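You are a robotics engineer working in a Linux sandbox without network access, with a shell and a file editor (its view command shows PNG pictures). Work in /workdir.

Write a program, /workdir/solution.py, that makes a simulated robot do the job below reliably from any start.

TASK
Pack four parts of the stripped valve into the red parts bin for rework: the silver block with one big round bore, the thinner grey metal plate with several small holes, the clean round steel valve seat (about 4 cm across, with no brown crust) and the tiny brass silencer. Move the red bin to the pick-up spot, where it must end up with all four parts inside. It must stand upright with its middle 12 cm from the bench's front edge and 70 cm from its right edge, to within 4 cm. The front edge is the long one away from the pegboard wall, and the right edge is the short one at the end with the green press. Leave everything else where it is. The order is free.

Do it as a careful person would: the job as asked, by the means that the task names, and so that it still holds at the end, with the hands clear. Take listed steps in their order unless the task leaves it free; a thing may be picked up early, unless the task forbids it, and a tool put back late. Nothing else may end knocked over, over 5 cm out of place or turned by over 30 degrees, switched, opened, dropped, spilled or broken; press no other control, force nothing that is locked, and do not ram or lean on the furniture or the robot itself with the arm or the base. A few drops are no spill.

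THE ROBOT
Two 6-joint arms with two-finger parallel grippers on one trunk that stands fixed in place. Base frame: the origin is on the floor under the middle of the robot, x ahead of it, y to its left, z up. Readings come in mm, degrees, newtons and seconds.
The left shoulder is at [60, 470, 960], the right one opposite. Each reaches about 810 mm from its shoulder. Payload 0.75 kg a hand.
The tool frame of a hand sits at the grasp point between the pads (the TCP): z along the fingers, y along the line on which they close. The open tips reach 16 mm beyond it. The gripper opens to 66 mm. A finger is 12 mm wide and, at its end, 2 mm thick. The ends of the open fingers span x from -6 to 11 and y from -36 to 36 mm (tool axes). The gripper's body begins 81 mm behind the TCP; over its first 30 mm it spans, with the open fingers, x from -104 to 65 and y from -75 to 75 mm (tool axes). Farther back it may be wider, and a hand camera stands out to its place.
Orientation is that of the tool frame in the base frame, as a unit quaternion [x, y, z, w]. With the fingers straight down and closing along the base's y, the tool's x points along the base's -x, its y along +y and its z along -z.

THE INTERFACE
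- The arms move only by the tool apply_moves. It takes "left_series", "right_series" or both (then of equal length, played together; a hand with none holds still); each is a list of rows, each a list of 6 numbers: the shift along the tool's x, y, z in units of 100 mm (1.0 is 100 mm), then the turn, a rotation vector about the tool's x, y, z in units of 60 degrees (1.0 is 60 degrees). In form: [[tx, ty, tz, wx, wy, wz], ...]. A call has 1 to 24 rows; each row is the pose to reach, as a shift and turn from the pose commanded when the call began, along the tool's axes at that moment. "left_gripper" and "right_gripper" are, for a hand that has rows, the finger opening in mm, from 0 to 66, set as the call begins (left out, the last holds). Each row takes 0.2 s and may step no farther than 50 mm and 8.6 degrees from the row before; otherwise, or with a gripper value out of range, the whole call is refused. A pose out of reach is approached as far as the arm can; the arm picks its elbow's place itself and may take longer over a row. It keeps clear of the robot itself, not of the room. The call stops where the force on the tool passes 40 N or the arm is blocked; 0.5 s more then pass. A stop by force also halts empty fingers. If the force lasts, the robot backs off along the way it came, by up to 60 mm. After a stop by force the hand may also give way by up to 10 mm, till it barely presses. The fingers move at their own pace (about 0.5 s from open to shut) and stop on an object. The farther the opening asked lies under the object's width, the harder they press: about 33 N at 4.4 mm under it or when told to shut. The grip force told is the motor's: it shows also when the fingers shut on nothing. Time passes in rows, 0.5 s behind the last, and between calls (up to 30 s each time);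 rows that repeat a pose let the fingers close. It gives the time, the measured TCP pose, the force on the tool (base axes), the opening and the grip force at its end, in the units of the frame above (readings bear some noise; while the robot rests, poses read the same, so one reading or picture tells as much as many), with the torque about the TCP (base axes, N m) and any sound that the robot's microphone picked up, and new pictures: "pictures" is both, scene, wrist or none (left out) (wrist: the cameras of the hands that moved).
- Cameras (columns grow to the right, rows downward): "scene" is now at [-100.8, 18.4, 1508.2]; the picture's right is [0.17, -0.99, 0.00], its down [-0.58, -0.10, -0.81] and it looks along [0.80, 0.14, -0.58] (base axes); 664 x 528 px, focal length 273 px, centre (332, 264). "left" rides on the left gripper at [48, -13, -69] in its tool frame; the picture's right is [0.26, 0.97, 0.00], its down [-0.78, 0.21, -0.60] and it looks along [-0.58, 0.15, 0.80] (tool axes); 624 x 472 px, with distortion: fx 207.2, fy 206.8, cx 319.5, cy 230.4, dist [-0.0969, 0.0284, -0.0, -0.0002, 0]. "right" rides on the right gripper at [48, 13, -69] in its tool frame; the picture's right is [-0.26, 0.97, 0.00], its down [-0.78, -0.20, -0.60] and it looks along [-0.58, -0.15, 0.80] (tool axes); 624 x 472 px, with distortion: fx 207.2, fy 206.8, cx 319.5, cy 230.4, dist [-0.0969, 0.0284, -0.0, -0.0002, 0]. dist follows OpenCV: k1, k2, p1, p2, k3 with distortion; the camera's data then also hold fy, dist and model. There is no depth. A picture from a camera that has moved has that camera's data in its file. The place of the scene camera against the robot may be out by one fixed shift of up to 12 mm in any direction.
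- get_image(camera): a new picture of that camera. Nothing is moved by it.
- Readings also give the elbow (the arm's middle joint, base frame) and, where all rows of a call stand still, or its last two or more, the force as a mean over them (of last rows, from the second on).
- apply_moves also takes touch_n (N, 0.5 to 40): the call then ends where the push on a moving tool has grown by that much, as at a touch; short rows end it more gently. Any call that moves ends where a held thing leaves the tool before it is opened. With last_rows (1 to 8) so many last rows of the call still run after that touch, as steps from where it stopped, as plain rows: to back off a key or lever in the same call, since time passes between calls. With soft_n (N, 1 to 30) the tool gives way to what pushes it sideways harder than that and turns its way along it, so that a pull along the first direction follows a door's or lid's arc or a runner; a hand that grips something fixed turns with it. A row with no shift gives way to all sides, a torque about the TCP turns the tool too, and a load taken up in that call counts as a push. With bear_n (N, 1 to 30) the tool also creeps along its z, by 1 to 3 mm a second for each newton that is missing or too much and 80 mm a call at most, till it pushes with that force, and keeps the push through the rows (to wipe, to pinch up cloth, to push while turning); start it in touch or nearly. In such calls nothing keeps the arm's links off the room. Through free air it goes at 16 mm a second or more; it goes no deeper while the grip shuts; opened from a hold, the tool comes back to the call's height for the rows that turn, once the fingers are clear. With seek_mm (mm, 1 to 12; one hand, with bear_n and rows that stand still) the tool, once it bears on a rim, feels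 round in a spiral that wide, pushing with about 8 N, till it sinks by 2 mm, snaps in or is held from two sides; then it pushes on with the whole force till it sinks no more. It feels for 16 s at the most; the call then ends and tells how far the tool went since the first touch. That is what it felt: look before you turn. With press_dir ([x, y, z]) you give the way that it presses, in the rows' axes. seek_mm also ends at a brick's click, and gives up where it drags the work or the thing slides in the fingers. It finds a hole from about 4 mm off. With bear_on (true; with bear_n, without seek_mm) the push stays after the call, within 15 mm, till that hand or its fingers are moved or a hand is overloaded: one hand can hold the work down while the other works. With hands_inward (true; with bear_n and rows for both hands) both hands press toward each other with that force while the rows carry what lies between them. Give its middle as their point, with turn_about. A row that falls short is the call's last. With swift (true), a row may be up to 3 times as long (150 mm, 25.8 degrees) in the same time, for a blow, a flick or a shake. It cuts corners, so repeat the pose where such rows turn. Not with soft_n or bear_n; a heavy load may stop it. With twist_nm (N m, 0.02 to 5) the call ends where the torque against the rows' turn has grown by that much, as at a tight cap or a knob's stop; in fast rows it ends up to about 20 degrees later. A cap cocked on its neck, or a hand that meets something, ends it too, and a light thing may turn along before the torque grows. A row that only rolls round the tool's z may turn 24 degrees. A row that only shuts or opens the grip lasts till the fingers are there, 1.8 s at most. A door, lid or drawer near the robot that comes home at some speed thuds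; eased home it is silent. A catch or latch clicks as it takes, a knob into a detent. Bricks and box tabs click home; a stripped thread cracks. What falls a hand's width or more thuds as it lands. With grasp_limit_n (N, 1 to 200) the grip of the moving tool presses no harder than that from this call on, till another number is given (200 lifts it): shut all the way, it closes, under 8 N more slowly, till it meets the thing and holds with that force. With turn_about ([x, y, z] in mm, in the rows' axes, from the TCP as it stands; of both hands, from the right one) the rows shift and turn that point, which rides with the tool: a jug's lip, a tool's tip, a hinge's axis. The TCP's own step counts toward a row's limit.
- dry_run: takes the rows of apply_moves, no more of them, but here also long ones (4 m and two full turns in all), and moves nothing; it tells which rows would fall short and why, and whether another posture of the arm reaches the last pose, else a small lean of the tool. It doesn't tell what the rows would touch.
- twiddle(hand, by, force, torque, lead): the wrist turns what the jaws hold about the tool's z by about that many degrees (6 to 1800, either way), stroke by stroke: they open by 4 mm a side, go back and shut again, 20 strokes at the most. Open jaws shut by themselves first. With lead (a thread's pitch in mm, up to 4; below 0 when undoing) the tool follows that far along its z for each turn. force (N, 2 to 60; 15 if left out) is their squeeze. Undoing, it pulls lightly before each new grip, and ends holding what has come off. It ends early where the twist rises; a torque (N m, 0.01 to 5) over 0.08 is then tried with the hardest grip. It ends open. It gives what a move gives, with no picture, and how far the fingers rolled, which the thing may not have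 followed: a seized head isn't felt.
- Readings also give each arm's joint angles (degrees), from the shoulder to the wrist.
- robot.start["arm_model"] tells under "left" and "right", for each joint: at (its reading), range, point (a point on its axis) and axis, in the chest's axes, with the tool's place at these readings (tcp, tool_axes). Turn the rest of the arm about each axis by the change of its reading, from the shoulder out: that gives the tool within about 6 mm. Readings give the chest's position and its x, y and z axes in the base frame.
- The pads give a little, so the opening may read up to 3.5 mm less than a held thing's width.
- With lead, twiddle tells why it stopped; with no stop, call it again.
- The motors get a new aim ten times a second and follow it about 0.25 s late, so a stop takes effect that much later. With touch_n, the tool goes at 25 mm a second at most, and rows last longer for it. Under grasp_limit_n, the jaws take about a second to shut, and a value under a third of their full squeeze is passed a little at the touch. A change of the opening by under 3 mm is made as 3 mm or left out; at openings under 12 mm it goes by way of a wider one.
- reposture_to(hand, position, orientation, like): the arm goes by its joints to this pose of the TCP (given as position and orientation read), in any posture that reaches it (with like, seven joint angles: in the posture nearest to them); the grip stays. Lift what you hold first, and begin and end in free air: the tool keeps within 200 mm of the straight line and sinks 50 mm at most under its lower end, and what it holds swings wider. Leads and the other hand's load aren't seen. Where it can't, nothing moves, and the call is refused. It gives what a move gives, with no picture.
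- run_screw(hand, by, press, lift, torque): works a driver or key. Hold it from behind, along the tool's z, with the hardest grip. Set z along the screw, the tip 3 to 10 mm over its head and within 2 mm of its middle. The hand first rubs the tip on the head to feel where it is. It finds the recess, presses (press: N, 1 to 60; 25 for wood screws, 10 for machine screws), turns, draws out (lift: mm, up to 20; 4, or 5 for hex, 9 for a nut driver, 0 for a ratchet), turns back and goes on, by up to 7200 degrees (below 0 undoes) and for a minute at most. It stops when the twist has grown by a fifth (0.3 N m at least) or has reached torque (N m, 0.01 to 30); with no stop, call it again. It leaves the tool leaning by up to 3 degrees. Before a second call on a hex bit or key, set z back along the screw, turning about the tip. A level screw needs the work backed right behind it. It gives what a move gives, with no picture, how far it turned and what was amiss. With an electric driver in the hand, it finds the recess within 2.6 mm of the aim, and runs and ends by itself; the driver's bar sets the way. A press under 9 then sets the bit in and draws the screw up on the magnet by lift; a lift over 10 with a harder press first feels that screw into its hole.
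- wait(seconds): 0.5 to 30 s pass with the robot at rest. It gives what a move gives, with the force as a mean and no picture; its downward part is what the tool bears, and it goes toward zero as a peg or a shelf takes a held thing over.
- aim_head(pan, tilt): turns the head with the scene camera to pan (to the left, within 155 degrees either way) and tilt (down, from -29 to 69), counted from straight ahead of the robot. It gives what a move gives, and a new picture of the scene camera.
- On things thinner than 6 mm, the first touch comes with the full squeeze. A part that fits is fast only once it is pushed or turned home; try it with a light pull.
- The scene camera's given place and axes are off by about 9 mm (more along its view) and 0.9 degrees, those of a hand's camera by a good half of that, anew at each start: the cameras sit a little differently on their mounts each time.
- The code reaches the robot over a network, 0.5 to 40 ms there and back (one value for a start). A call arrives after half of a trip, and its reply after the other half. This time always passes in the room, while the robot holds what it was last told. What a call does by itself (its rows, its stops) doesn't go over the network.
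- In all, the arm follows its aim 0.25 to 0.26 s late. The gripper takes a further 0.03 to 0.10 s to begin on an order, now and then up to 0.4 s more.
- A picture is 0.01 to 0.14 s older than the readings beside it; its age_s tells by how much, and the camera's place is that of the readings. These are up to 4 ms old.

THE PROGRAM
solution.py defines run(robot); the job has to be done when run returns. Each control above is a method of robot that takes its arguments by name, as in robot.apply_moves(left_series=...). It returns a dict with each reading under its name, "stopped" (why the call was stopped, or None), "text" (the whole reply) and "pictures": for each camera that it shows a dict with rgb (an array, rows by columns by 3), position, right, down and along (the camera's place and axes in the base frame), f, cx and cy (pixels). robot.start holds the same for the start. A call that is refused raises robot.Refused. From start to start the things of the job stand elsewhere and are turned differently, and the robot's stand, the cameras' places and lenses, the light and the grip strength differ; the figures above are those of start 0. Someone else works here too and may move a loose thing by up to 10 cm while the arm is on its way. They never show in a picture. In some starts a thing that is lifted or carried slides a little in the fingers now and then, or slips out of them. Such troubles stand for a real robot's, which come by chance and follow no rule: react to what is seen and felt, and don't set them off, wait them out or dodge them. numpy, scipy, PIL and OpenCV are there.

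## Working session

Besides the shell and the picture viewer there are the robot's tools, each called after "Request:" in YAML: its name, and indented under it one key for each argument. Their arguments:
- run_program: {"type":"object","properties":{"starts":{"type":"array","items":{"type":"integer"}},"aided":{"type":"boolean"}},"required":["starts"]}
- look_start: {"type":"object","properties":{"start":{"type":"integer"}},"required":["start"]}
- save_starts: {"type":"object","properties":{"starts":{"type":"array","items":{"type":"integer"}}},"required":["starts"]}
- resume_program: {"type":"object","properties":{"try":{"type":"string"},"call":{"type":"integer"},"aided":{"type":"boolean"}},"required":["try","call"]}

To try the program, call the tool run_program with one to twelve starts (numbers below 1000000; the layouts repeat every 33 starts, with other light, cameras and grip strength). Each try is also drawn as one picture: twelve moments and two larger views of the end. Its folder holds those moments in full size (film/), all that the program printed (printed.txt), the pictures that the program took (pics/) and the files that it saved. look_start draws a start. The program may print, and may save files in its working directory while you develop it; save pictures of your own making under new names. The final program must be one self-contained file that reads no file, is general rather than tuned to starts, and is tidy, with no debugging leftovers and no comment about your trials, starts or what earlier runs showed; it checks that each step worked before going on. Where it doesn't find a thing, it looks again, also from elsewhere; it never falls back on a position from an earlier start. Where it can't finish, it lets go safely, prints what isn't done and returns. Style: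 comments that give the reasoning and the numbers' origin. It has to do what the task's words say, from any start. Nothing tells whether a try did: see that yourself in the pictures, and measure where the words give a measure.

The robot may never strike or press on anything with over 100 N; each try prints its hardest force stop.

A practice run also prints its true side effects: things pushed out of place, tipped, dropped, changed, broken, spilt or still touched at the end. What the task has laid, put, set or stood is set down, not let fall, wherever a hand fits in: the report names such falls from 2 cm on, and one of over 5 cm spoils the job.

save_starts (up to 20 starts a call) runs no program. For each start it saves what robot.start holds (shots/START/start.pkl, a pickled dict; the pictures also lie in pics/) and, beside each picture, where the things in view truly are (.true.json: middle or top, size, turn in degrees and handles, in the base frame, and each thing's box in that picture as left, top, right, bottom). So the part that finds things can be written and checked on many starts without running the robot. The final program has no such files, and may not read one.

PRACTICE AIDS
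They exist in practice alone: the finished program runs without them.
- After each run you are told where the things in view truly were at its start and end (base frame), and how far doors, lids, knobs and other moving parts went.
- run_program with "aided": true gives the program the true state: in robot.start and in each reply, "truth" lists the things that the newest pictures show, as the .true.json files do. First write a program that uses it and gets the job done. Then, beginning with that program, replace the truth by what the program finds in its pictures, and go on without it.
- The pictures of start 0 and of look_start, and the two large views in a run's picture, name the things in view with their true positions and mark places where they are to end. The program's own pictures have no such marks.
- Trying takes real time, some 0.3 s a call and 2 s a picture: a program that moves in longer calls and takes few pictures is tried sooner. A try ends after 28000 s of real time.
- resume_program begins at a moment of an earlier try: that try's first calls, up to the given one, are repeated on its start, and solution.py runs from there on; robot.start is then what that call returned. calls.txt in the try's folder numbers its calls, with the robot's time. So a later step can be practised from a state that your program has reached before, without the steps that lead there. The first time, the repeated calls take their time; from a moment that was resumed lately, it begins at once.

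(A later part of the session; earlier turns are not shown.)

```bash
cd /workdir/dev; cat src/d_things.py src/e_hand.py src/f_bench.py
```

```text
# ------------------------------------------------------------------ the parts

# Sizes in mm, measured in close pictures. A part's own x is the way the fingers close on it.
# look: its outlines from above; size: width, length, height;
# tips: how high over its underside the fingertips go for the grip.
Part = namedtuple("Part", "name look size tips round", defaults=[False])
PLATE = Part("plate", Shape(*rectangle(38, 61, 16, False), *[circle(x, y, 16, 2.4, 3, True) for x, y in (
    (-13, -17), (-14, 18.3), (0, -21.3), (0, 0), (-1, 23.7), (12.6, -23.4), (11, 1.5), (11.4, 20.7))]),
             (38, 61, 17), 6)
BLOCK = Part("block", Shape(*rectangle(38, 60, 29, False), circle(0, 0, 14, 9, 12, True),
                            *[circle(x, y, 29, 3, 6, True) for x in (-12.5, 12.5) for y in (-24, 24)]),
             (38, 60, 29), 13)
SEAT = Part("seat", Shape(circle(0, 0, 24, 18, 28, False), circle(0, 0, 39, 3, 6, True)), (36, 36, 39), 12, True)
SILENCER = Part("silencer", None, (9, 9, 11), 0, True)
PARTS = (SILENCER, PLATE, BLOCK, SEAT)      # low before high, so that the fingers stay above what is packed

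Sighting = namedtuple("Sighting", "part pose certainty", defaults=[0])
PLAIN = 0.78    # seen from above, the right part's certainty is about 0.95 and any other thing's under 0.75


def toppled(part):
    """The ways in which a part may lie after a fall, known by their outline alone."""
    if part is SEAT:    # on the rim of its disc, with the 22 mm stem on one side and the 16 mm nipple on the other
        steps = ((11, -19.5, -9.5), (18, -9.5, 5.5), (8, 5.5, 19.5))
        sides = [line((s * r, a, 18), (s * r, b, 18), s * X, 5, False) for r, a, b in steps for s in (-1, 1)]
        ends = [line((-r, y, 21), (r, y, 21), np.sign(y) * Y, 4, False) for r, y in ((11, -19.5), (8, 19.5))]
        return [Part(part.name, Shape(*sides, *ends), (36, 39, 36), 10)]
    sizes = [(*sorted(set(part.size) - {height}), height) for height in part.size] if part.look else []
    return [Part(part.name, Shape(*rectangle(*size, False)), size, max(size[2] - 16, 6)) for size in sizes]


def corners(size):
    return grid([-0.5, 0.5], [-0.5, 0.5], [0, 1]) * size


def box_gap(points, pose, size):
    """How far points stay beside or above a box (negative: inside it)."""
    local = within(points, pose)
    out = np.abs(local[..., :2]) - np.array(size[:2]) / 2
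    beside = np.linalg.norm(np.maximum(out, 0), axis=-1) + np.minimum(out.max(-1), 0)
    return np.maximum(beside, local[..., 2] - size[2])


def part_gap(points, part, pose):
    """The same for a part."""
    if not part.round:
        return box_gap(points, pose, part.size)
    offsets = points - pose[:3]
    return np.maximum(np.linalg.norm(offsets[..., :2], axis=-1) - part.size[0] / 2, offsets[..., 2] - part.size[2])


def peaks(image, points, window, floor):
    """The points at the image's local maxima, strongest first."""
    image = np.nan_to_num(image)
    top = (image == ndimage.maximum_filter(image, window)) & (image > floor)
    return points[top][np.argsort(-image[top])]


def fit_part(view, part, near, reach):
    """The pose within reach of a place at which a part fits best."""
    yaws, twist = (np.zeros(1), 0.0) if part.round else (np.arange(0, 360, 5), 1.0)
    wide, close = np.arange(-reach, reach + 1, 4), np.arange(-4, 5, 2)
    pose, _ = part.look.best(view, np.r_[near[:3], 0] + grid(wide, wide, [0], yaws[::3]), 4.5)
    pose, _ = part.look.best(view, pose + grid(close, close, [0], yaws), 2.5)
    pose = part.look.refine(view, pose, twist)
    return Sighting(part, pose, part.look.certainty(view, pose))


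def coloured_share(view, part, pose):
    """Share of a part's top that isn't bare metal: a whole valve's red cap, an old seat's brown crust."""
    top = placed(sheet((0, 0), 13, 1, part.size[2] * 0.7), pose)
    r, _, b = np.moveaxis(view.sample(view.log, top), -1, 0)
    return np.mean(r - b - view.warmth > 0.45)


def metal_parts(view, middle, reach, fallen=()):
    """Sightings of the block, the plate and the seat within reach of a place.

    Only a part that is known to have fallen is also looked for toppled.
    """
    points = sheet(middle, reach + 20, 2, BENCH_Z + 20)
    bright, green = np.moveaxis(view.sample(view.tones, points), -1, 0)
    metal = green - bright / 2      # each part is greenish or dark over some 25 mm about its middle
    spots = peaks((blur(metal, 5) - blur(metal, 15)) * np.isfinite(metal), points, 15, 0.05)[:10]
    found = []
    for kinds in (PLATE, BLOCK, SEAT), [kind for part in fallen for kind in toppled(part)]:
        taken = [seen.pose for seen in found]
        for spot in spots:
            if apart(spot, middle) < reach + 20 and all(apart(spot, pose) > 35 for pose in taken):
                fits = [fit_part(view, kind, view.on_level(view.project(spot), BENCH_Z + kind.size[2]) - kind.size[2] * Z, 16)
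                        for kind in kinds]
                fits = [seen for seen in fits if seen.certainty > PLAIN and abs(seen.pose[2] - BENCH_Z) < 20
                        and coloured_share(view, seen.part, seen.pose) < 0.15]
                found += sorted(fits, key=lambda seen: seen.certainty)[-1:]
    return found


def bench_tone(view, middle):
    """Brightness and greenness of the bench round a place; most of what is there is bench."""
    tones = view.sample(view.tones, sheet(middle, 150, 5, BENCH_Z))
    return np.median(tones[tones[..., 0] >= np.nanpercentile(tones[..., 0], 40)], axis=0)


def brass_speck(view, middle, reach, level=BENCH_Z):
    """Sighting of the yellowest speck of the silencer's size that stands alone, or None.

    The brass on the whole valves is as yellow, but it has metal round it, not bench or bin.
    """
    height = level + SILENCER.size[2] / 2 + 0.5
    points = sheet(middle, reach + 20, 1, height)
    _, g, b = np.moveaxis(view.sample(view.log, points), -1, 0)
    bench, specks = bench_tone(view, middle), []
    for spot in peaks((blur(g - b, 2) - blur(g - b, 9)) * np.isfinite(g), points, 13, 0.04)[:40]:
        near = sheet(spot, 16, 0.5, height)
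        radius = np.linalg.norm(near - spot, axis=-1)
        _, g, b = np.moveaxis(view.sample(view.log, near), -1, 0)
        ring = (radius > 10) & (radius < 16) & np.isfinite(g)
        if apart(spot, middle) > reach or ring.sum() < 500 or np.isnan(g[radius < 4]).any():
            continue
        bright, green = np.moveaxis(view.sample(view.tones, near) - bench, -1, 0)
        ground = (np.abs(green) < 0.12) & (bright > -0.8) | (view.sample(view.red, near) > 0.5)
        yellow = np.nan_to_num(g - b - np.median((g - b)[ring]))
        islands, _ = ndimage.label(ndimage.binary_fill_holes(yellow > 0.4 * np.percentile(yellow[radius < 5], 85)))
        speck = islands == np.bincount(islands[radius < 3], minlength=2)[1:].argmax() + 1
        if (ground[ring].mean() > 0.75 and 25 < speck.sum() / 4 < 200 and radius[speck].max() < 15
                and yellow[speck].mean() > 0.14):
            specks.append(Sighting(SILENCER, np.r_[near[speck].mean(0)[:2], level, 0], yellow[speck].mean()))
    return max(specks, key=lambda speck: speck.certainty, default=None)


def clutter_gap(view, middle, known, bench):
    """A function that tells how far points stay from unnamed things that stand round a place.

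    Whatever is much darker than the bench or of another colour counts, save paper (brighter)
    and the known (pose, size) boxes. It is taken to be 50 mm high, as the whole valves are.
    """
    points = sheet(middle, 130, 2, BENCH_Z)
    bright, green = np.moveaxis(np.nan_to_num(view.sample(view.tones, points) - bench_tone(view, middle)), -1, 0)
    busy = ((bright < -0.9) | ((np.abs(green) > 0.15) & (bright < -0.1))).astype(np.uint8)
    busy[bench.measure(points)[..., 0] < 20] = 0     # the floor shows beyond the front edge
    for pose, size in known:
        seen = view.on_level(view.project(placed(corners(np.add(size, (10, 10, 3))), pose)))
        cv2.fillConvexPoly(busy, cv2.convexHull(((seen - points[0, 0])[:, 1::-1] / 2).astype(np.int32)), 0)
    busy = cv2.morphologyEx(busy, cv2.MORPH_OPEN, np.ones((3, 3)))
    busy[0, 0] = 1      # a distance needs something to be measured from
    gap = 2 * (ndimage.distance_transform_edt(1 - busy) - ndimage.distance_transform_edt(busy))

    def gap_of(places):
        cells = ((places - points[0, 0])[:, :2] / 2).T
        return np.maximum(ndimage.map_coordinates(gap, cells, order=1, cval=99), places[:, 2] - BENCH_Z - 50)

    return gap_of


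# ------------------------------------------------------------------ the bin

# The bin's outside, from fits of its silhouette: 80 mm high and a little wider at the top.
# Its own y runs along its length; the low front wall with the white label is at -y.
RIM, LIP, FLOOR = 80.0, 45.0, 4.0
BIN_SIZE = (125, 170, RIM)
BIN_SIDE = np.array([[56, -78, 0], [56, 81, 0], [61, 84, RIM], [61, -81, RIM], [59, -80.5, LIP]])
BIN_POST = np.vstack([BIN_SIDE[3:], [[50, -80.5, LIP], [50, -81, RIM]]])    # a flange beside the low front
BIN_FACES = ([face * [side, 1, 1] for face in (BIN_SIDE, BIN_POST) for side in (-1, 1)]
             + [np.vstack([BIN_SIDE[edge], BIN_SIDE[edge[::-1]] * [-1, 1, 1]]) for edge in ([0, 1], [1, 2], [4, 0])])
BIN_LABEL = np.array([[45, -78, 6], [45, -80, 36], [-45, -80, 36], [-45, -78, 6]])


def wall_gap(points):
    """How far points in the bin's own frame stay inside or above its walls."""
    x, y, z = np.moveaxis(points, -1, 0)
    back = np.where(z > 60, 70, 78)     # a stacking ledge juts in high on the back wall
    return np.minimum(np.maximum(np.minimum(55 + 0.04 * z - np.abs(x), back - y), z - RIM),
                      np.maximum(y + 76 + 0.1 * z, z - LIP))


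def bin_patch(eye, pose, points, tilt=np.eye(3), pivot=0):
    """Which of a sheet of points look red from eye, if the bin stands at pose."""
    step = points[1, 0, 0] - points[0, 0, 0]
    patch = np.zeros(points.shape[:2], np.uint8)
    label = [(BIN_LABEL, 0)] if within(eye, pose)[1] < -95 else []
    for face, red in [(face, 1) for face in BIN_FACES] + label:
        rays = (placed(face, pose) - pivot) @ tilt + pivot - eye
        cells = (eye + rays * (points[0, 0, 2] - eye[2]) / np.minimum(rays[:, 2:], -5) - points[0, 0]) / step
        cv2.fillPoly(patch, [np.rint(cells[:, 1::-1] * 16).astype(np.int32)], red, shift=4)
    return patch.astype(np.float32)


BinFit = namedtuple("BinFit", "pose misfit tilt")


def fit_bin(view, pose, pivot=None, trust=0.0):
    """Gauss-Newton on the blurred difference between the bin's patch and the red that is seen.

    A hand is tilted by some degrees against its reading. The bin is big enough to show that,
    so with a pivot (the TCP) the hand's true tilt and the bin's height are fitted too.
    A close view may show only two of the walls; with trust, the given place holds in what is left open.
    """
    points = sheet(view.on_level(view.project(pose[:3] + Z * RIM * 0.7), BENCH_Z + RIM), 170, 0.7, BENCH_Z + RIM)
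    seen = view.sample(view.red, points)

    def patch(x):
        return bin_patch(view.place, x[:4], points, turn([x[4], x[5], 0]), 0 if pivot is None else pivot)

    def difference(x, sigma):
        return cv2.GaussianBlur(np.nan_to_num(patch(x) - seen), (0, 0), sigma)[::3, ::3].ravel()

    x, read = np.r_[pose, 0, 0], np.r_[pose[:2], BENCH_Z, pose[3], 0, 0]
    pull = np.diag([trust, trust, 0.3, 0, 0.1, 0.1] if pivot is not None else [0, 0, 1e5, 0, 1e5, 1e5])
    for sigma in (6, 6, 4, 3, 2, 2, 1.5, 1.5):
        slopes = np.array([(difference(x + d, sigma) - difference(x - d, sigma)) / (2 * d.sum())
                           for d in np.diag([1.5, 1.5, 2, 1, 0.7, 0.7])], float)
        x = x - np.linalg.solve(slopes @ slopes.T + pull + 1e-3 * np.eye(6),
                                slopes @ difference(x, sigma) + pull @ (x - read))
    border = (cv2.morphologyEx(patch(x), cv2.MORPH_GRADIENT, np.ones((21, 21))) > 0) & np.isfinite(seen)
    misfit = np.abs(patch(x) - seen)[border].mean() if border.sum() > 6000 else 1.0
    return BinFit(x[:4], misfit, turn([x[4], x[5], 0]))


def find_bin(view, middle, reach, pivot=None):
    """Fit the bin to the largest red patch within reach of a place; None if it doesn't fit."""
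    points = sheet(middle, reach + 200, 4, BENCH_Z)
    votes = np.nan_to_num(2 * view.sample(view.red, points) - 1)
    spot = points.reshape(-1, 3)[cv2.GaussianBlur(np.maximum(votes, 0), (0, 0), 12).argmax()]
    spot = view.on_level(view.project(spot), BENCH_Z + RIM / 2) - Z * RIM / 2
    trials = []
    for yaw in range(0, 360, 15):
        patch = bin_patch(view.place, np.r_[spot, yaw], sheet(spot, 240, 4, BENCH_Z))
        cover = cv2.filter2D(votes, -1, patch, borderType=cv2.BORDER_CONSTANT)
        trials.append((cover.max(), np.r_[points.reshape(-1, 3)[cover.argmax()], yaw]))
    rough = max(trials, key=lambda trial: trial[0])[1]
    fits = [fit_bin(view, rough + [0, 0, 0, yaw], pivot) for yaw in (0, 90, 180, 270)]
    # Front and back look much alike, so it takes a clearly better fit to turn a known bin round.
    best = min(fits, key=lambda fit: fit.misfit + 0.01 * (len(middle) > 3 and abs(wrap(fit.pose[3] - middle[3])) > 60))
    return best if best.misfit < 0.2 else None



def seen_in_bin(view, bin_pose, known):
    """A part's Sighting (in the bin's frame, as known is) if it is there, near where it was put."""
    pose = np.r_[placed(known.pose[:3], bin_pose), 0]
    if known.part is SILENCER:
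        seen = brass_speck(view, pose, 45, pose[2])
    else:
        seen = known.part.look and fit_part(view, known.part, pose, 12)
        top = seen and placed(sheet((0, 0), seen.part.size[0] / 2 - 4, 2, seen.part.size[2]), seen.pose)
        if not seen or np.mean(view.sample(view.red, top) < 0.5) < 0.5 or seen.certainty < 0.55:
            return None
    return seen and seen._replace(pose=np.r_[within(seen.pose[:3], bin_pose)[:2], FLOOR, seen.pose[3] - bin_pose[3]])


def stray_in_bin(view, bin_pose, part, packed):
    """Sighting (in the bin's frame) of whatever else covers the red floor, as the box round it."""
    if part is SILENCER:
        return next(filter(None, (seen_in_bin(view, bin_pose, Sighting(part, np.array([x, y, FLOOR, 0])))
                                  for x in (-25, 25) for y in (-50, 0, 50))), None)
    view = deepcopy(view)
    for other, pose, _ in packed:
        view.hide(placed(placed(corners(np.add(other.size, 2)), pose), bin_pose))
    floor = sheet((0, 0), 74, 1, FLOOR + 20)[22:-22]
    covered = ndimage.binary_opening(view.sample(view.red, placed(floor, bin_pose)) < 0.3, np.ones((7, 7)))
    if covered.sum() < 300:     # the smallest face of any part has 650 square mm
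        return None
    (x, y), (width, length), yaw = cv2.minAreaRect(floor[covered][:, :2].astype(np.float32))
    return Sighting(Part(part.name, None, (width, length, 38), 0), np.array([x, y, FLOOR, yaw]))

# ------------------------------------------------------------------ the hand

TIP = 16.0      # the fingertips lie this far beyond the TCP
PAD_X = 2.0     # and their middle this far along the tool's x
CLEAR_Z = BENCH_Z + 150     # with the TCP this high, hand and load pass over the bin and the valves


def hand_points(opening):
    """Points round the hand, in the tool frame.

    Each finger widens like a pyramid from its 12 x 2 mm tip (measured in pictures);
    then come the camera and the gripper's body, as the robot's data give them.
    """
    fingers = [[x, side * (opening / 2 + y), TIP - h] for side in (-1, 1) for h in np.arange(0, 72, 5.9)
               for x in np.linspace(-3.5 - 0.32 * h, 8 + 0.45 * h, 5) for y in (0, 2 + 0.46 * h)]
    body = grid(np.linspace(-104, 65, 9), np.linspace(-75, 75, 8), [-81])
    return np.vstack([fingers, grid([40, 66], [-22, 0, 22], [-63]), body])


def finger_outline(side, opening):
    """Corners of a finger as its own camera sees it: far edge, tip, near edge, then the root."""
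    points = np.array([[-10.8, 2.5, -25], [-2.3, 0, 0], [7.3, 0, 0], [7.3, 1.6, 0], [11.7, 10.2, -20],
                       [14, 30, -50], [5, 90, -90], [-25, 5, -70], [-25, 5, -110]])
    return (points + [0, opening / 2, TIP]) * [1, side, 1]


def fingertip_shape(opening, eye):
    """The three edges of each fingertip that stand dark against the bench."""
    edges = []
    for side in (-1, 1):
        for start, end in finger_outline(side, opening)[[[0, 1], [1, 2], [3, 4]]]:
            normal = side * np.cross(end - start, start - eye)
            edges.append(line(start, end, normal / np.linalg.norm(normal), 10, True))
    return Shape(*edges)


# ------------------------------------------------------------------ the bench

def find_edge(view, start, end, inward, nearest, farthest, contrast, swing, gap=4):
    """The strongest straight step up in brightness, nearest..farthest mm inward of a line.

    Its ends may swing by so many mm. Gives its ends, and its pixels to a fraction of a pixel.
    """
    offsets = np.arange(nearest - swing - gap, farthest + swing + gap + 1.0)
    points = np.linspace(start, end, 70)[:, None] + offsets[:, None] * inward
    grey = view.sample(view.tones, points)[..., 0]
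    votes = np.tanh(np.nan_to_num(np.roll(grey, -gap, 1) - np.roll(grey, gap, 1)) / contrast)
    slants = np.rint(np.outer(np.arange(-swing, swing + 1), np.linspace(-1, 1, 70))).astype(int)
    lines = slants[:, None] + np.arange(swing + gap, len(offsets) - swing - gap)[:, None]
    lines = lines.reshape(-1, 70)
    columns = lines[votes[np.arange(70), lines].sum(1).argmax()]
    found = []
    for row, column in enumerate(columns):
        rise = np.diff(grey[row, column - gap:column + gap + 1])
        if rise.sum() > contrast / 2:
            middles = points[row, column - gap:column + gap] + inward / 2
            found.append(np.average(middles, axis=0, weights=np.maximum(rise, 0) ** 2))
    return points[0, columns[0]], points[-1, columns[-1]], view.project(np.reshape(found, (-1, 3)))


class Bench:
    """The bench's front and right edges, and the head camera's true seat on its mount.

    That camera is off by about a degree, which is 40 mm at the far right edge. But the edges
    must come out in the same place however the head is turned, and that tells the error.
    """

    def __init__(self, front_views, corner_views):
        lower, upper, right = [], [], []
        for view in corner_views + front_views:
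            # From the floor inward come the top's front face, then the still brighter top itself.
            start, end, pixels = find_edge(view, (0, 550, BENCH_Z), (0, -850, BENCH_Z), X, 100, 430, 0.3, 60)
            lower.append((view, pixels))
            start, end, pixels = find_edge(view, start, end, X, 10, 40, 0.06, 6)
            upper.append((view, pixels))
            if view in corner_views:
                right.append((view, find_edge(view, end + 5 * X, end + 450 * X, Y, -450, 100, 0.2, 25, 8)[2]))

        def spans(x, edge, z, direction):
            return np.concatenate([v.moved(x[:3], x[3:6]).on_level(pixels, z) @ direction for v, pixels in edge])

        def errors(x):
            front, side, yaw, thickness = x[6:]
            return np.concatenate([spans(x, lower, BENCH_Z - thickness, heading(yaw)) - front,
                                   spans(x, upper, BENCH_Z, heading(yaw)) - front,
                                   (spans(x, right, BENCH_Z, heading(yaw + 90)) - side) / 2, x[:3] / 9])

        if min(sum(len(pixels) for _, pixels in edge) for edge in (upper, right)) < 40:
            raise Trouble("the bench's edges are not in sight")
        x = np.zeros(6)
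        x = np.r_[x, np.median(spans(x, upper, BENCH_Z, X)), np.median(spans(x, right, BENCH_Z, Y)), 0, 35]
        x = optimize.least_squares(errors, x, loss="cauchy", f_scale=0.7).x
        self.mount = x[:3], x[3:6]
        self.corner = np.r_[turn(Z * x[8])[:2, :2] @ x[6:8], BENCH_Z, x[8]]
        self.goal = self.at(120, 700)       # the pick-up spot, as the task gives it

    def at(self, from_front, from_right):
        return placed([from_front, from_right, 0], self.corner)

    def measure(self, points):
        """Distances from the front edge and from the right edge."""
        return within(points, self.corner)[..., :2]
```

```bash
cd /workdir/dev; cat src/g_arm.py src/h_plan.py
```

```text
# ------------------------------------------------------------------ the arms

def attitude(yaw, lean=(0, 0, 0)):
    """Tool axes with the fingers down and the camera looking toward yaw, then turned by lean."""
    return turn(lean) @ turn(Z * yaw) @ np.diag([-1.0, 1, -1])


def yaw_and_lean(axes):
    """The reverse of attitude."""
    hinge = np.cross(-Z, axes[:, 2])
    lean = hinge * np.degrees(np.arccos(min(-axes[2, 2], 1))) / max(np.linalg.norm(hinge), 1e-9)
    return bearing(turn(-lean) @ -axes[:, 0]), lean


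def toward(direction, degrees):
    """The lean that swings the fingertips toward a bearing."""
    return degrees * heading(direction - 90)


class Link:
    """The robot with its newest readings."""

    def __init__(self, robot):
        self.robot, self.readings = robot, dict(robot.start)

    def call(self, control, **arguments):
        try:
            reply = getattr(self.robot, control)(**arguments)
        except self.robot.Refused as refusal:
            raise Trouble(f"{control} was refused: {refusal}")
        self.readings.update(reply)
        return reply


class Arm:
    # Lengths from robot.start["arm_model"]: the upper arm runs 300 mm up and 60 mm forward.
    UPPER, CRANK, FOREARM, HAND = np.hypot(300, 60), np.degrees(np.arctan2(60, 300)), 300.0, 199.7
    EASY_SPAN, FULL_SPAN = 586.0, 596.0     # shoulder to wrist; 606 mm is the arm stretched out
    # Friction leaves each joint up to this many degrees behind its command (measured by moving
    # to and fro), which is some 10 mm at the TCP. Commands are given that much ahead.
    SLACK = np.array([0.17, 0.9, 0.5, 0.1, 0.3, 0.2])

    def __init__(self, link, side):
        self.link, self.side = link, side
        self.shoulder = np.array([60.0, 470.0 if side == "left" else -470.0, 960.0])
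        self.lead = np.zeros(6)         # how far each joint's command is thought to be ahead, within SLACK
        self.camera_shift, self.camera_fit = np.zeros(3), 0.5

    def reading(self, name):
        return self.link.readings[f"{self.side}_{name}"]

    @property
    def place(self):
        return np.array(self.reading("position"), float)

    @property
    def axes(self):
        return Rotation.from_quat(self.reading("orientation")).as_matrix()

    @property
    def opening(self):
        return self.reading("grip_width")

    def forward(self, joints):
        swing, shoulder, elbow = joints[:3]
        upper = turn(Z * swing) @ turn(Y * (shoulder + self.CRANK))
        fore = turn(Z * swing) @ turn(Y * (shoulder + elbow))
        axes = fore @ Rotation.from_euler("ZYZ", joints[3:], degrees=True).as_matrix()
        return self.shoulder + self.UPPER * upper[:, 2] + self.FOREARM * fore[:, 2] + self.HAND * axes[:, 2], axes

    def wrist(self, place, axes):
        return place - self.HAND * axes[:, 2] - self.shoulder

    def inverse(self, place, axes):
        wrist = self.wrist(place, axes)
        a, b, span = self.UPPER, self.FOREARM, min(np.linalg.norm(wrist), 605)
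        slant = np.degrees(np.arctan2(np.hypot(*wrist[:2]), wrist[2]))
        shoulder = slant - np.degrees(np.arccos((a * a + span * span - b * b) / (2 * a * span))) - self.CRANK
        elbow = 180 - np.degrees(np.arccos((a * a + b * b - span * span) / (2 * a * b))) + self.CRANK
        fore = turn(Z * bearing(wrist)) @ turn(Y * (shoulder + elbow))
        return np.r_[bearing(wrist), shoulder, elbow, Rotation.from_matrix(fore.T @ axes).as_euler("ZYZ", True)]

    def reaches(self, place, axes):
        """Within reach with some to spare, clear of the wrist's stops (175 degrees) and of its dead point."""
        if not 200 < np.linalg.norm(self.wrist(place, axes)) < self.EASY_SPAN:
            return False
        pitch, roll = self.inverse(place, axes)[4:]
        return 15 < pitch < 120 and abs(roll) < 165

    def outward(self, place):
        return bearing(place[:3] - self.shoulder)

    def drawn_in(self, place, axes):
        """The place, or where that is out of reach the nearest at its height."""
        wrist = self.wrist(place, axes)
        excess = np.hypot(*wrist[:2]) - np.sqrt(self.FULL_SPAN ** 2 - wrist[2] ** 2)
        return place - max(excess, 0) * heading(bearing(wrist))

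    def send(self, rows, **options):
        stopped = self.link.call("apply_moves", pictures="none", **options,
                                 **{f"{self.side}_series": np.array(rows, float).tolist()})["stopped"]
        if stopped:
            self.lead = np.zeros(6)     # a stop sets the command back to where the tool is
            raise Trouble(stopped)

    def glide(self, place, axes, stride):
        """One straight move, stride mm to a row, with each joint's friction made up for."""
        ends = []
        for p, a in ((self.place, self.axes), (place, axes)):
            yaw, lean = yaw_and_lean(a)
            ends.append(np.r_[p, self.outward(p) + wrap(yaw - self.outward(p)), lean])   # never past the roll's stop
        change = ends[1] - ends[0]
        count = int(max(np.linalg.norm(change[:3]) / stride, np.linalg.norm(change[3:]) / 7)) + 1
        joints = self.inverse(self.place, self.axes)
        commands = [joints + self.lead]
        for point in np.linspace(*ends, count + 1)[1:]:
            a = attitude(point[3], point[4:])
            before, joints = joints, self.inverse(self.drawn_in(point[:3], a), a)
            self.lead = np.clip(self.lead + 15 * (joints - before), -self.SLACK, self.SLACK)
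            # A row may step 50 mm and 8.6 degrees at the most.
            (p0, a0), (p1, a1) = self.forward(commands[-1]), self.forward(joints + self.lead)
            angle = np.degrees(Rotation.from_matrix(a0.T @ a1).magnitude())
            rows = int(max(np.linalg.norm(p1 - p0) / (1.15 * stride), angle / 8)) + 1
            commands += list(np.linspace(commands[-1], joints + self.lead, rows + 1)[1:])
        poses = [self.forward(command) for command in commands + commands[-1:]]
        for first in range(1, len(poses), 24):
            origin, frame = poses[first - 1]
            self.send([np.r_[(p - origin) @ frame / 100, Rotation.from_matrix(frame.T @ a).as_rotvec(True) / 60]
                       for p, a in poses[first:first + 24]])

    def move(self, place, axes=None, to_within=8.0, stride=35):
        """Go straight to a pose, and close in on it up to three more times."""
        axes = self.axes if axes is None else axes
        place = self.drawn_in(np.asarray(place, float), axes)
        if self.place[2] - place[2] > 40:   # a long descent may end 10 mm off, a short one doesn't
            self.glide(place + (self.place - place) * 20 / (self.place[2] - place[2]), axes, stride)
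        for _ in range(4):
            self.glide(place, axes, stride)
            if np.linalg.norm(self.place - place) < to_within:
                break

    def rise(self):
        if self.place[2] < CLEAR_Z - 10:
            self.move(np.r_[self.place[:2], CLEAR_Z], to_within=15, stride=20)

    def travel(self, place, axes, to_within=8.0):
        """Up to a height at which nothing is in the way, across, and down."""
        if apart(place, self.place) > 30 or np.abs(axes - self.axes).max() > 0.15:
            self.rise()
            if place[2] < CLEAR_Z - 10:
                self.move(np.r_[place[:2], CLEAR_Z], axes, to_within=15)
        self.move(place, axes, to_within)

    def creep(self, place, axes, beyond=0.0):
        """Feel forward to place, or that much beyond it; gives how far short of it the tool ends.

        The force reading jumps by 20 N with the joints' friction, so a touch is told by the tool
        staying behind its steps. The arm is a spring of about 1 N/mm, so that takes some 8 N.
        """
        way = (place - self.place) / np.linalg.norm(place - self.place)
        end, behind = place + beyond * way, -5.0      # the first step may go into the joints' slack
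        for _ in range(50):
            left, before = (end - self.place) @ way, self.place
            step = min(left, 5)
            if left < 1.5:
                break
            ahead = end - (left - step) * way
            if behind > 0 or np.linalg.norm(ahead - before - step * way) < 1.5:     # no steering against a touch
                ahead = before + step * way
            self.glide(ahead, axes, 8)
            gain = max((self.place - before) @ way, 0)
            behind = behind + step - gain if gain < step / 2 else 0.0
            if behind > 7:
                self.send([np.r_[-behind * way @ self.axes / 100, 0, 0, 0]])    # ease off the push
                break
        return (place - self.place) @ way

    def grip(self, opening):
        self.send(np.zeros((3, 6)), **{f"{self.side}_gripper": float(min(opening, 66))})
        return self.opening

    def park(self):
        """Out to the arm's own side, 270 mm over the bench and out of the head's view."""
        out = np.sign(self.shoulder[1])
        self.travel(np.array([200, 680 * out, 1150.0]), attitude(50 * out), to_within=30)

    def viewpoint(self, target, distance):
        """The pose that has target straight beyond the fingers, leaning no more than the reach asks."""
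        for degrees in range(0, 61, 4):
            axes = attitude(self.outward(target), toward(self.outward(target), degrees))
            place = target[:3] - distance * axes[:, 2]
            if np.linalg.norm(self.wrist(place, axes)) < self.EASY_SPAN:
                break
        return np.r_[place[:2], max(place[2], CLEAR_Z)], axes

    def look(self):
        """A view from the camera's true place, with the fingers blanked out."""
        view = View(self.link.call("get_image", camera=self.side)["pictures"][self.side])
        if self.opening > 60 and self.camera_fit < 0.8:
            self.calibrate(view.moved(np.zeros(3)))
        view = view.moved(self.camera_shift)
        for side in (-1, 1):
            view.hide(finger_outline(side, self.opening) @ self.axes.T + self.place)
        return view

    def calibrate(self, view):
        """Place the camera so that the fingertips lie where it shows them; the plainest view counts.

        Its given place is off by up to 15 mm. After this, a thing's offset from the fingertips
        comes out right however far the hand itself is from its reading.
        """
        view.place, view.axes = (view.place - self.place) @ self.axes, self.axes.T @ view.axes
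        tips, span = fingertip_shape(self.opening, view.place), np.arange(-18, 19, 2)
        pose = tips.refine(view, tips.best(view, grid(span, span, span, [0]), 2)[0], twist=0)
        fit = tips.match(view, pose[None], 0.7)[0]
        if fit > self.camera_fit:
            self.camera_shift, self.camera_fit = -pose[:3] @ view.axes, fit


# ------------------------------------------------------------------ planning

Grip = namedtuple("Grip", "axes opening anchor")    # anchor: the middle of the part's underside, in the tool frame


def anchor_for(part, axes, opening):
    """Where a standing part must be in the tool frame for the lowest fingertip to be at part.tips."""
    corner = (grid([PAD_X - 5, PAD_X + 5], [-opening / 2, opening / 2], [TIP]) @ axes.T)[:, 2].min()
    pad = np.array([PAD_X, 0, TIP - min(5, part.size[2] / 3)])     # the spot that the part's axis goes through
    return pad - axes[2] * ((axes @ pad)[2] - corner + part.tips)


def plan_grip(arm, part, pose, gap_of):
    """The reachable grip that keeps farthest from other things, with as little lean as will do."""
    opening = part.size[0] + (15 if part is SILENCER else 18)
    hand, options = hand_points(opening), []
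    for yaw in pose[3] + (np.arange(0, 360, 15) if part.round else np.array([-90, 90])):
        # Leaning across the fingers would tip a big part in the grip, so it gets little of that.
        for ahead, across in product(range(-30, 31, 6), (0, -8, 8, -16, 16) if part is SILENCER else (0, -6, 6)):
            axes = attitude(yaw, toward(yaw, ahead) + toward(yaw + 90, across))
            anchor = anchor_for(part, axes, opening)
            place = pose[:3] - axes @ anchor
            if arm.reaches(place, axes):
                gap = min(gap_of(hand @ axes.T + place).min(), 10)
                cost = 0.15 * abs(ahead) + 0.4 * abs(across) + 0.01 * abs(wrap(yaw - arm.outward(pose)))
                if part is not SILENCER and (ahead or across):
                    cost += 8       # such a grip won't fit into the bin, so the part must be taken twice
                options.append((gap - cost, gap, Grip(axes, opening, anchor)))
    if not options:
        raise Trouble(f"the {part.name} is out of reach")
    _, gap, grip = max(options, key=lambda option: option[0])
    if gap < -6:
        raise Trouble(f"there is no room for the fingers round the {part.name}")
    return grip


# The floor (111 x 156 mm) takes the big parts in three rows, with the silencer beside the block;
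# of all layouts tried against the hand's shape this leaves the widest gaps, about 5 mm.
LAYOUT = {"plate": (0, -42), "block": (-18, 6), "seat": (3, 48), "silencer": (30, 4)}


def plan_packing(arm, part, anchor, bin_pose, packed):
    """Pose in the bin's frame for a held part, and the tool's axes in that frame.

    It keeps to the layout unless the reach or the parts that are already in call for a shift.
    """
    hand = hand_points(part.size[0] + 5) - anchor
    if part.round:
        body = np.array([heading(a) * part.size[0] / 2 + 3 * Z for a in range(0, 360, 20)])
    else:
        body = grid(np.linspace(-0.5, 0.5, 7) * part.size[0], np.linspace(-0.5, 0.5, 9) * part.size[1], [3])
    spots = grid(np.arange(-42, 43, 3), np.arange(-60, 61, 2), [FLOOR])
    options = []
    for yaw, lean in product((0, 90, 180, 270), (0, 8, 16) if part is SILENCER else (0,)):
        axes = attitude(yaw, toward(yaw, lean))
        hand_at, body_at = spots[:, None] + hand @ axes.T, spots[:, None] + placed(body, [0, 0, 0, yaw + 90])
        # A finger that brushes a wall only nudges the light bin, so that gap counts as 4 mm more.
        gaps = [wall_gap(hand_at).min(1) + 4, wall_gap(body_at).min(1)]
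        for other, pose, _ in packed:
            gaps += [part_gap(hand_at, other, pose).min(1) + 3, part_gap(body_at, other, pose).min(1)]
        worth = np.minimum(np.min(gaps, axis=0), 4) - 0.1 * lean
        worth -= np.linalg.norm(spots[:, :2] - LAYOUT[part.name], axis=1) ** 0.5
        worth -= 8 * (part.size[1] > 50 and yaw in (90, 270))     # lengthwise it would fill two rows
        true_axes = turn(Z * bin_pose[3]) @ axes
        for i in np.argsort(-worth)[:40]:
            over_rim = placed(spots[i] + Z * RIM, bin_pose) - true_axes @ anchor
            if arm.reaches(over_rim, true_axes):
                twist = abs(wrap(yaw + bin_pose[3] - arm.outward(bin_pose)))
                options.append((worth[i] - 0.003 * twist, np.r_[spots[i], yaw + 90], axes))
                break
    if not options:
        raise Trouble("the bin is out of reach")
    return max(options, key=lambda option: option[0])[1:]


def wall_pinches(arm, pose):
    """(cost, TCP, axes) of the reachable ways to pinch a side wall, 22 mm down from its rim."""
    for side, along, flip, lean in product((-1, 1), (0, -25, 25), (-90, 90), range(-24, 25, 8)):
        yaw = pose[3] + flip
        axes = attitude(yaw, toward(yaw, lean) + toward(pose[3], -3 * side))     # the wall slopes by 3 degrees
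        place = placed([58 * side, along, RIM - 22], pose) - axes @ [PAD_X, 0, TIP]
        if arm.reaches(place + 25 * Z, axes):
            yield 0.2 * abs(lean) + 0.15 * abs(along) + 0.02 * abs(wrap(yaw - arm.outward(place))), place, axes
```

```bash
cd /workdir/dev; cat src/i_job.py
```

```text
# ------------------------------------------------------------------ the job

Held = namedtuple("Held", "part anchor")


class Job:
    def __init__(self, robot):
        self.link = Link(robot)
        self.left, self.right = Arm(self.link, "left"), Arm(self.link, "right")
        self.arm = None         # the arm that is out over the bench; the other is parked
        self.bench = None
        self.bin = None         # its pose, or None while that is unknown
        self.lying = {}         # name: Sighting on the bench
        self.packed = {}        # name: Sighting in the bin's own frame
        self.fallen = set()     # names of the parts that may lie toppled
        self.held = None
        self.searches = self.troubles = 0
        self.delivered = False

    def missing(self):
        return [part for part in PARTS if part.name not in self.packed and part.name not in self.lying]

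    def boxes(self, but=None):
        """(pose, size) of the bin and of the parts on the bench."""
        boxes = [(seen.pose, seen.part.size) for name, seen in self.lying.items() if name != but]
        return boxes if self.bin is None else boxes + [(self.bin, BIN_SIZE)]

    def use(self, arm):
        if self.arm not in (arm, None):
            self.arm.park()
        self.arm = arm
        return arm

    # -------- looking

    def head_view(self, pan, tilt):
        return View(self.link.call("aim_head", pan=pan, tilt=tilt)["pictures"]["scene"])

    def measure_bench(self):
        """Head views of the front edge from end to end, and of the right edge past the right arm."""
        veer = 3 * (self.troubles % 4)      # after a failure it looks from a little elsewhere
        self.left.park()
        self.use(self.right).travel(np.array([300, -80 - 10 * veer, 1090.0]), attitude(50), to_within=30)
        corner = [self.head_view(pan - veer, tilt) for pan, tilt in ((-45, 45), (-25, 30), (-55, 62))]
        self.use(None)
        front = [self.head_view(pan + veer, tilt) for pan, tilt in ((30, 40), (0, 65), (-20, 45))]
        self.bench = Bench(front, corner)

    def bin_from_head(self):
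        """The bin's pose in the same measure as the bench's edges."""
        self.use(None)
        for pan, tilt in ((-15, 48), (10, 45), (-35, 45), (35, 45)):
            fit = find_bin(self.head_view(pan, tilt).moved(*self.bench.mount), self.bench.goal + 100 * Y, 350)
            if fit:
                return fit.pose
        raise Trouble("the bin is not to be seen standing on the bench")

    def view_of(self, arm, target, distance=200):
        """A view of a place from above, with the fingers out of the way."""
        self.use(arm).travel(*arm.viewpoint(np.r_[target[:2], BENCH_Z], distance))
        if arm.opening < 60:
            arm.grip(66)
        return arm.look()

    def note_parts(self, view, middle):
        """Note the parts that lie on the bench round a place; gives their names."""
        fallen = [part for part in PARTS if part.name in self.fallen and part.name not in self.packed]
        sightings = filter(None, metal_parts(view, middle, 170, fallen) + [brass_speck(view, middle, 170)])
        names = set()
        for seen in sorted(sightings, key=lambda seen: -seen.certainty):
            name, known = seen.part.name, self.lying.get(seen.part.name)
            if (name not in names and name not in self.packed and self.bench.measure(seen.pose[:3])[0] > 0
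                    and box_gap(seen.pose[:3], self.bin, BIN_SIZE) > -10
                    and (not known or apart(known.pose, seen.pose) < 130 or seen.certainty > known.certainty)):
                self.lying[name] = seen
                names.add(name)
        return names

    def search(self):
        """Sweep the bench with the hands' cameras, from the bin outward, each time along other lines."""
        self.searches += 1
        rows = [(95, 240), (165, 300), (50, 200)][(self.searches - 1) % 3]
        spots = [self.bench.at(x, y + 50 * (self.searches % 3)) for x in rows for y in range(370, 1700, 160)]
        for arm in (self.left, self.right):
            for spot in sorted(spots, key=lambda spot: apart(spot, self.bin)):
                # The right arm comes out in any case, so the first sweep leaves the silencer to it.
                wanted = [p for p in self.missing() if p is not SILENCER or arm is self.right or self.searches > 1]
                if wanted and self.nearer_arm(spot) is arm and abs(spot[1]) < 620:
                    self.note_parts(self.view_of(arm, spot), spot)
        if self.missing():
            self.inspect_bin(self.bin_arm())

    def nearer_arm(self, place):
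        return self.left if place[1] > 0 else self.right

    def bin_arm(self):
        return self.right if any(wall_pinches(self.right, self.bin)) else self.left

    def inspect_bin(self, arm, just_set=None):
        """Look into the bin: where it stands, where its parts are, and whether a new one has come."""
        for _ in range(3):
            view = self.view_of(arm, self.bin)
            fit = find_bin(view, self.bin, 120, arm.place)
            if fit is None:
                self.bin = None
                raise Trouble("the bin is not where it was")
            shift, self.bin = apart(fit.pose, self.bin), fit.pose
            if shift < 35:
                break
        self.note_parts(view, self.bin)
        view = view.tilted(fit.tilt, arm.place)
        for known in list(self.packed.values()) + ([just_set] if just_set else []):
            seen = seen_in_bin(view, self.bin, known)
            if seen:
                self.packed[known.part.name] = seen
        for part in self.missing():     # one that slipped may have fallen in
            seen = stray_in_bin(view, self.bin, part, self.packed.values()) if part.name in self.fallen else None
            if seen:
                self.packed[part.name] = seen

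    # -------- the bin

    def gaps_at(self, place):
        """(part, its middle's distance from the walls) were the bin at place."""
        pose = np.r_[place[:2], BENCH_Z, self.bin[3]]
        return [(seen.part, box_gap(seen.pose[:3] * [1, 1, 0], pose, BIN_SIZE)) for seen in self.lying.values()]

    def worth_of(self, place, spare=0):
        """How good a place is for the bin: near the goal, in easy reach of the right arm, and with room
        for the hand between its walls and each loose part (70 mm upright; 95 mm for a leaning grip)."""
        cramp = max([0] + [(95 if part is SILENCER else 70) - gap - spare for part, gap in self.gaps_at(place)])
        return -cramp - 0.1 * apart(place, self.bench.goal) - 2 * max(apart(place, self.right.shoulder) - 520 - spare, 0)

    def bin_places(self):
        """Free places for the bin along the bench's front, the best first. It is not turned on the way."""
        overhang = np.ptp(placed(corners(BIN_SIZE), self.bin)[:, 0]) / 2
        places = [self.bench.at(x, y) for x in (overhang + 8, 120) for y in range(660, 1200, 20)]
        return sorted((place for place in places if all(gap > part.size[1] / 2 + 15 for part, gap in self.gaps_at(place))),
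                      key=self.worth_of, reverse=True)

    def bin_should_move(self):
        """While it is light it is moved for any real gain, later only where it is in the way."""
        light = all(seen.part is SILENCER for seen in self.packed.values())
        return any(apart(place, self.bin) > 15 and self.worth_of(place) > self.worth_of(self.bin, 8) + (1 if light else 20)
                   for place in self.bin_places()[:1])

    def move_bin(self, correction=None):
        """Pinch a side wall and carry the bin low over the bench, to its best place or by a correction."""
        arm, before = self.bin_arm(), self.bin
        self.inspect_bin(arm)
        if correction is not None and apart(self.bin, before) > 30:
            return      # it has been moved meanwhile, so the correction no longer holds
        shifts = [(place - self.bin[:3]) * [1, 1, 0] for place in self.bin_places()] if correction is None else [correction]
        pinches = sorted(wall_pinches(arm, self.bin), key=lambda pinch: pinch[0])
        plans = ((place, axes, shift) for shift in shifts for _, place, axes in pinches
                 if arm.reaches(place + shift + 25 * Z, axes))
        place, axes, shift = next(plans, (None,) * 3)
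        if place is None:
            raise Trouble("the bin is out of reach")

        # First away from the things at the back, then along the front; over any part in the way.
        legs = [shift * [1, 0, 0], shift]
        swept = np.vstack([np.linspace(0 * shift, legs[0], 8), np.linspace(*legs, 20)]) + self.bin[:3]
        lift = 22 + max([0] + [part.size[2] for stop in swept for part, gap in self.gaps_at(stop)
                               if gap < part.size[1] / 2 + 8])
        heavy = len(self.packed) > 1    # with the steel parts in, it is too much for one wall and slides instead

        arm.grip(36)
        arm.travel(place - 50 * axes[:, 2], axes, to_within=3)
        check = fit_bin(arm.look(), self.bin, arm.place, trust=0.5)
        print("bin check", check.pose - self.bin, check.misfit)
        if check.misfit > 0.15 or apart(check.pose, self.bin) > 12:
            raise Trouble("the bin is no longer under the hand")
        if arm.creep(place + (check.pose - self.bin)[:3] * [1, 1, 0], axes) > 8:
            raise Trouble("the fingers met something over the bin's wall")
        place = arm.place
        try:
            if arm.grip(0) > 12:
                raise Trouble("the fingers shut on more than the bin's wall")
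            gripped = arm.look().red
            for leg in [0 * shift] + legs:
                arm.move(place + leg + (3 if heavy else lift) * Z, axes, to_within=5, stride=15)
                print("bin carry", np.nanmean(np.abs(arm.look().red - gripped)), arm.opening)
                if np.nanmean(np.abs(arm.look().red - gripped)) > 0.08:
                    raise Trouble("the bin does not keep with the hand")
        finally:
            self.bin = self.bin + np.r_[(arm.place - place)[:2], 0, 0]
            if arm.opening > 1:
                arm.creep(np.r_[arm.place[:2], place[2] - 3], axes, 12)
            self.let_go(26, 50)
        self.inspect_bin(arm)

    def let_go(self, opening, rise):
        """Open the fingers and draw them out."""
        self.held = None
        self.arm.grip(opening)
        self.arm.move(self.arm.place - rise * self.arm.axes[:, 2], stride=15)

    # -------- the parts

    def fetch(self, name):
        """Take a part to the bin or, if the right hand can't take it upright, to the bench's middle."""
        pose = self.lying[name].pose
        arm = self.right if apart(pose, self.right.shoulder) < 555 else self.nearer_arm(pose)
        for _ in range(3):
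            view = self.view_of(arm, pose, 180)
            if name not in self.note_parts(view, pose):
                del self.lying[name]
                raise Trouble(f"the {name} is not where it was")
            before, (part, pose, _) = pose, self.lying[name]
            if apart(pose, before) < 35:
                break
        print("fetch", name, part.size, pose, self.lying[name].certainty)
        others, unnamed = self.boxes(but=name), clutter_gap(view, pose, self.boxes(), self.bench)
        grip = plan_grip(arm, part, pose, lambda p: np.min([unnamed(p)] + [box_gap(p, *box) for box in others], axis=0))
        self.take(part, pose, grip)
        upright = np.linalg.norm(yaw_and_lean(grip.axes)[1]) < 1
        if arm is self.right and (upright or part is SILENCER):
            self.pack()
        else:
            self.hand_over()

    def sight(self, part, pose):
        """The part's pose in a close view."""
        view = self.arm.look()
        seen = brass_speck(view, pose, 25, pose[2]) if part is SILENCER else fit_part(view, part, pose, 12)
        print("sight", part.name, seen and seen.pose - pose, seen and seen.certainty)
        if seen is None or (part is not SILENCER and seen.certainty < PLAIN - 0.15):
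            raise Trouble(f"the {part.name} is no longer under the hand")
        return seen.pose

    def take(self, part, pose, grip):
        """Home in on a part and pick it up.

        The hand's reading is off by up to 6 degrees, which matters less the nearer the part is.
        So it looks with the fingertips just over the part, and again with the part between them.
        """
        arm, axes = self.arm, grip.axes
        arm.grip(grip.opening)
        stand_off = (part.size[2] - part.tips + 22) * axes[:, 2]
        arm.travel(pose[:3] - axes @ grip.anchor - stand_off, axes, to_within=3)
        for _ in range(3):
            seen = self.sight(part, pose)
            if not part.round:
                axes = turn(Z * wrap(seen[3] - yaw_and_lean(axes)[0] - 90, 180)) @ axes
            shift, pose = apart(seen, pose), seen
            arm.move(pose[:3] - axes @ grip.anchor - stand_off, axes, to_within=2)
            if shift < 8:
                break

        for patience in (1, 1, 1.3, 1.6):
            # The silencer is too small to show its distance, so there the fingertips feel for the bench.
            short = arm.creep(pose[:3] - axes @ grip.anchor, axes, 20 if part is SILENCER else 0)
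            if short > (12 if part is SILENCER else 8):
                raise Trouble(f"the fingers met something beside the {part.name}")
            if part is SILENCER:
                pose = np.r_[pose[:2], (arm.place + arm.axes @ grip.anchor)[2], 0]
            pose = self.sight(part, pose)
            anchor = (pose[:3] - arm.place) @ arm.axes
            print("off", anchor - grip.anchor)
            if (np.abs(anchor - grip.anchor) / patience < ((2.5, 3, 9) if part is SILENCER else (4, 6, 4))).all():
                break
            arm.move(pose[:3] - axes @ grip.anchor + 7 * Z, axes, to_within=1.5)
        else:
            raise Trouble(f"the fingers could not be set round the {part.name}")

        width = arm.grip(0)
        print("width", width)
        if not part.size[0] - 6 < width < part.size[0] + 4:
            self.fallen.add(part.name)
            self.let_go(grip.opening, 30)
            raise Trouble(f"the fingers did not shut on the {part.name} as they should")
        anchor[1] = grip.anchor[1]      # shutting centres it
        self.held = Held(part, anchor)
        del self.lying[part.name]
        self.carry(arm.place + 20 * Z, stride=12)

    def holding(self):
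        return self.arm.opening > self.held.part.size[0] / 2

    def carry(self, place, axes=None, **options):
        self.arm.move(place, axes, **{"stride": 25, **options})
        if not self.holding():
            raise Trouble(f"the {self.held.part.name} slipped out")

    def carry_over(self, place, axes):
        """Carry the part to above place, rising only where something stands within 70 mm of its way."""
        arm = self.arm
        way = np.linspace(arm.place, place, 30) * [1, 1, 0]
        # The whole valves at the back are nearly as high as the bin.
        tops = [np.where((self.bench.measure(way)[:, 0] > 220) | (self.bin is None), RIM, 5)]
        tops += [np.where(box_gap(way, pose, size) < 70, size[2], 0) for pose, size in self.boxes()]
        way[:, 2] = BENCH_Z + np.maximum.accumulate(np.max(tops, axis=0)) + 14 - (arm.axes @ self.held.anchor)[2]
        for before, point in zip(np.vstack([arm.place, way]), way):
            if point[2] > max(before[2], arm.place[2] + 4):
                if apart(before, arm.place) > 15:
                    self.carry(np.r_[before[:2], arm.place[2]])
                self.carry(np.r_[arm.place[:2], point[2]], to_within=5)
        self.carry(np.r_[place[:2], max(arm.place[2], place[2])], axes)

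    def hand_over(self):
        """Stand the held part on a free spot that the right hand reaches upright."""
        arm, (part, anchor) = self.arm, self.held
        boxes = self.boxes() + [(np.r_[self.bench.goal, 0], (170, 170, RIM))]

        def worth(spot):    # room round it, well back from the edge, a short way, and both arms' reach
            return (min([80] + [box_gap(spot, *box) for box in boxes]) + 0.1 * spot[0] - 0.02 * apart(spot, arm.place)
                    - 2 * max(apart(spot, self.right.shoulder) - 540, apart(spot, arm.shoulder) - 560, 0))

        spot = max((self.bench.at(x, y) for x in range(85, 200, 10) for y in range(600, 1300, 10)), key=worth)
        axes = turn(Z * (arm.outward(spot) - arm.outward(arm.place))) @ arm.axes
        place = spot - axes @ anchor
        self.carry_over(place, axes)
        if arm.creep(place, axes, 20) > 20:
            raise Trouble(f"something lies under the {part.name}")
        self.lying[part.name] = Sighting(part, np.r_[spot, yaw_and_lean(axes)[0] + 90])
        self.let_go(part.size[0] + 16, 45)

    def look_past_load(self):
        """A view with the held part blanked out, after noting how it has slid in the fingers."""
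        arm, (part, anchor) = self.arm, self.held
        view, pose = arm.look(), np.r_[arm.place + arm.axes @ anchor, yaw_and_lean(arm.axes)[0] + 90]
        if part is not SILENCER:
            seen = fit_part(view, part, pose, 8)
            print("slid", (seen.pose - pose)[:3] @ arm.axes, wrap(seen.pose[3] - pose[3], 180), seen.certainty)
            if seen.certainty > PLAIN - 0.15:
                pose = seen.pose
                self.held = Held(part, (pose[:3] - arm.place) @ arm.axes)
        view.hide(placed(corners(np.add(part.size, 4)), pose))
        return view

    def pack(self):
        """Set the held part on the bin's floor."""
        arm, part = self.arm, self.held.part
        spot, axes_in_bin = plan_packing(arm, *self.held, self.bin, self.packed.values())

        def aim(height):
            axes = turn(Z * self.bin[3]) @ axes_in_bin
            return placed(spot[:3] + height * Z, self.bin) - axes @ self.held.anchor, axes

        # With the part level with the rim, the hand's unknown tilt hardly shifts one against the other.
        self.carry_over(*aim(RIM + 12))
        self.carry(*aim(RIM + 12), to_within=4)
        fit = fit_bin(self.look_past_load(), self.bin, arm.place, trust=0.5)
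        print("pack", spot, fit.pose - self.bin, fit.misfit, Rotation.from_matrix(fit.tilt).as_rotvec(True))
        if fit.misfit > 0.15 or apart(fit.pose, self.bin) > 20:
            self.bin = None
            raise Trouble("the bin is no longer under the hand")
        self.bin = fit.pose
        self.carry(*aim(RIM + 6), to_within=2)

        # Where it lands on a neighbour, it tries a little to each side; in the end it may rest there.
        for side_step, allowed in (((0, 4), 7), ((0, -8), 7), ((5, 4), 7), ((-10, 0), 7), ((0, 0), 32)):
            short = arm.creep(*aim(0), 20)
            print("short", short, arm.place - aim(0)[0])
            if short < allowed and self.holding():
                break
            spot[:2] += side_step
            self.carry(arm.place + 12 * Z, stride=10)
            self.carry(*aim(max(short, 0) + 12), to_within=2, stride=10)
        else:
            raise Trouble(f"the {part.name} does not go into the bin")
        self.fallen.add(part.name)
        self.let_go(max(arm.opening + 7, 17), 95)
        self.inspect_bin(arm, Sighting(part, spot))
        print("packed", {name: seen.pose for name, seen in self.packed.items()})

    # -------- the whole

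    def next_step(self):
        """Do the next thing that is to be done; False when there is none."""
        if self.held:
            self.hand_over()
        elif self.bench is None:
            self.measure_bench()
        elif self.bin is None:
            self.bin = self.bin_from_head()
            self.inspect_bin(self.bin_arm()) if self.searches else None
        elif self.missing() and self.searches < 4:
            self.search()
        elif self.lying and self.bin_should_move():
            self.move_bin()
        elif self.lying:
            # What the right hand reaches comes first, which clears the middle for what the left one brings.
            near = [name for name, seen in self.lying.items() if apart(seen.pose, self.right.shoulder) < 555]
            self.fetch(next(p.name for p in PARTS if p.name in (near or self.lying) or p is SILENCER and p.name in self.lying))
        else:
            self.bin = self.bin_from_head()
            print("bin at", self.bench.measure(self.bin[:3]))
            self.delivered = apart(self.bin, self.bench.goal) < 22      # 40 mm are allowed; the head errs by 10
            if self.delivered:
                return False
            self.move_bin((self.bench.goal - self.bin[:3]) * [1, 1, 0])
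        return True

    def recover(self):
        """Bring the hand up into the free; note where a part that has slipped must be."""
        arm = self.arm
        if self.held and not self.holding():
            part, self.held = self.held.part, None
            self.fallen.add(part.name)
            self.searches = min(self.searches, 2)
            below = np.r_[arm.place[:2], BENCH_Z, 0]
            arm.rise()
            if self.bin is not None and apart(below, self.bin) < 200:
                self.inspect_bin(arm)
            if part in self.missing():
                self.lying[part.name] = Sighting(part, below)
        elif arm and not self.held:
            arm.rise()


def run(robot):
    job = Job(robot)
    step = job.next_step
    for _ in range(30):
        try:
            if step() is False:
                break
            step = job.next_step
        except Trouble as trouble:
            print("trouble:", trouble)
            job.troubles += 1
            step = job.recover
            if job.troubles > 6:
                break
    job.use(None)
    print("done" if job.delivered and len(job.packed) == 4 else "not done", list(job.packed))
```

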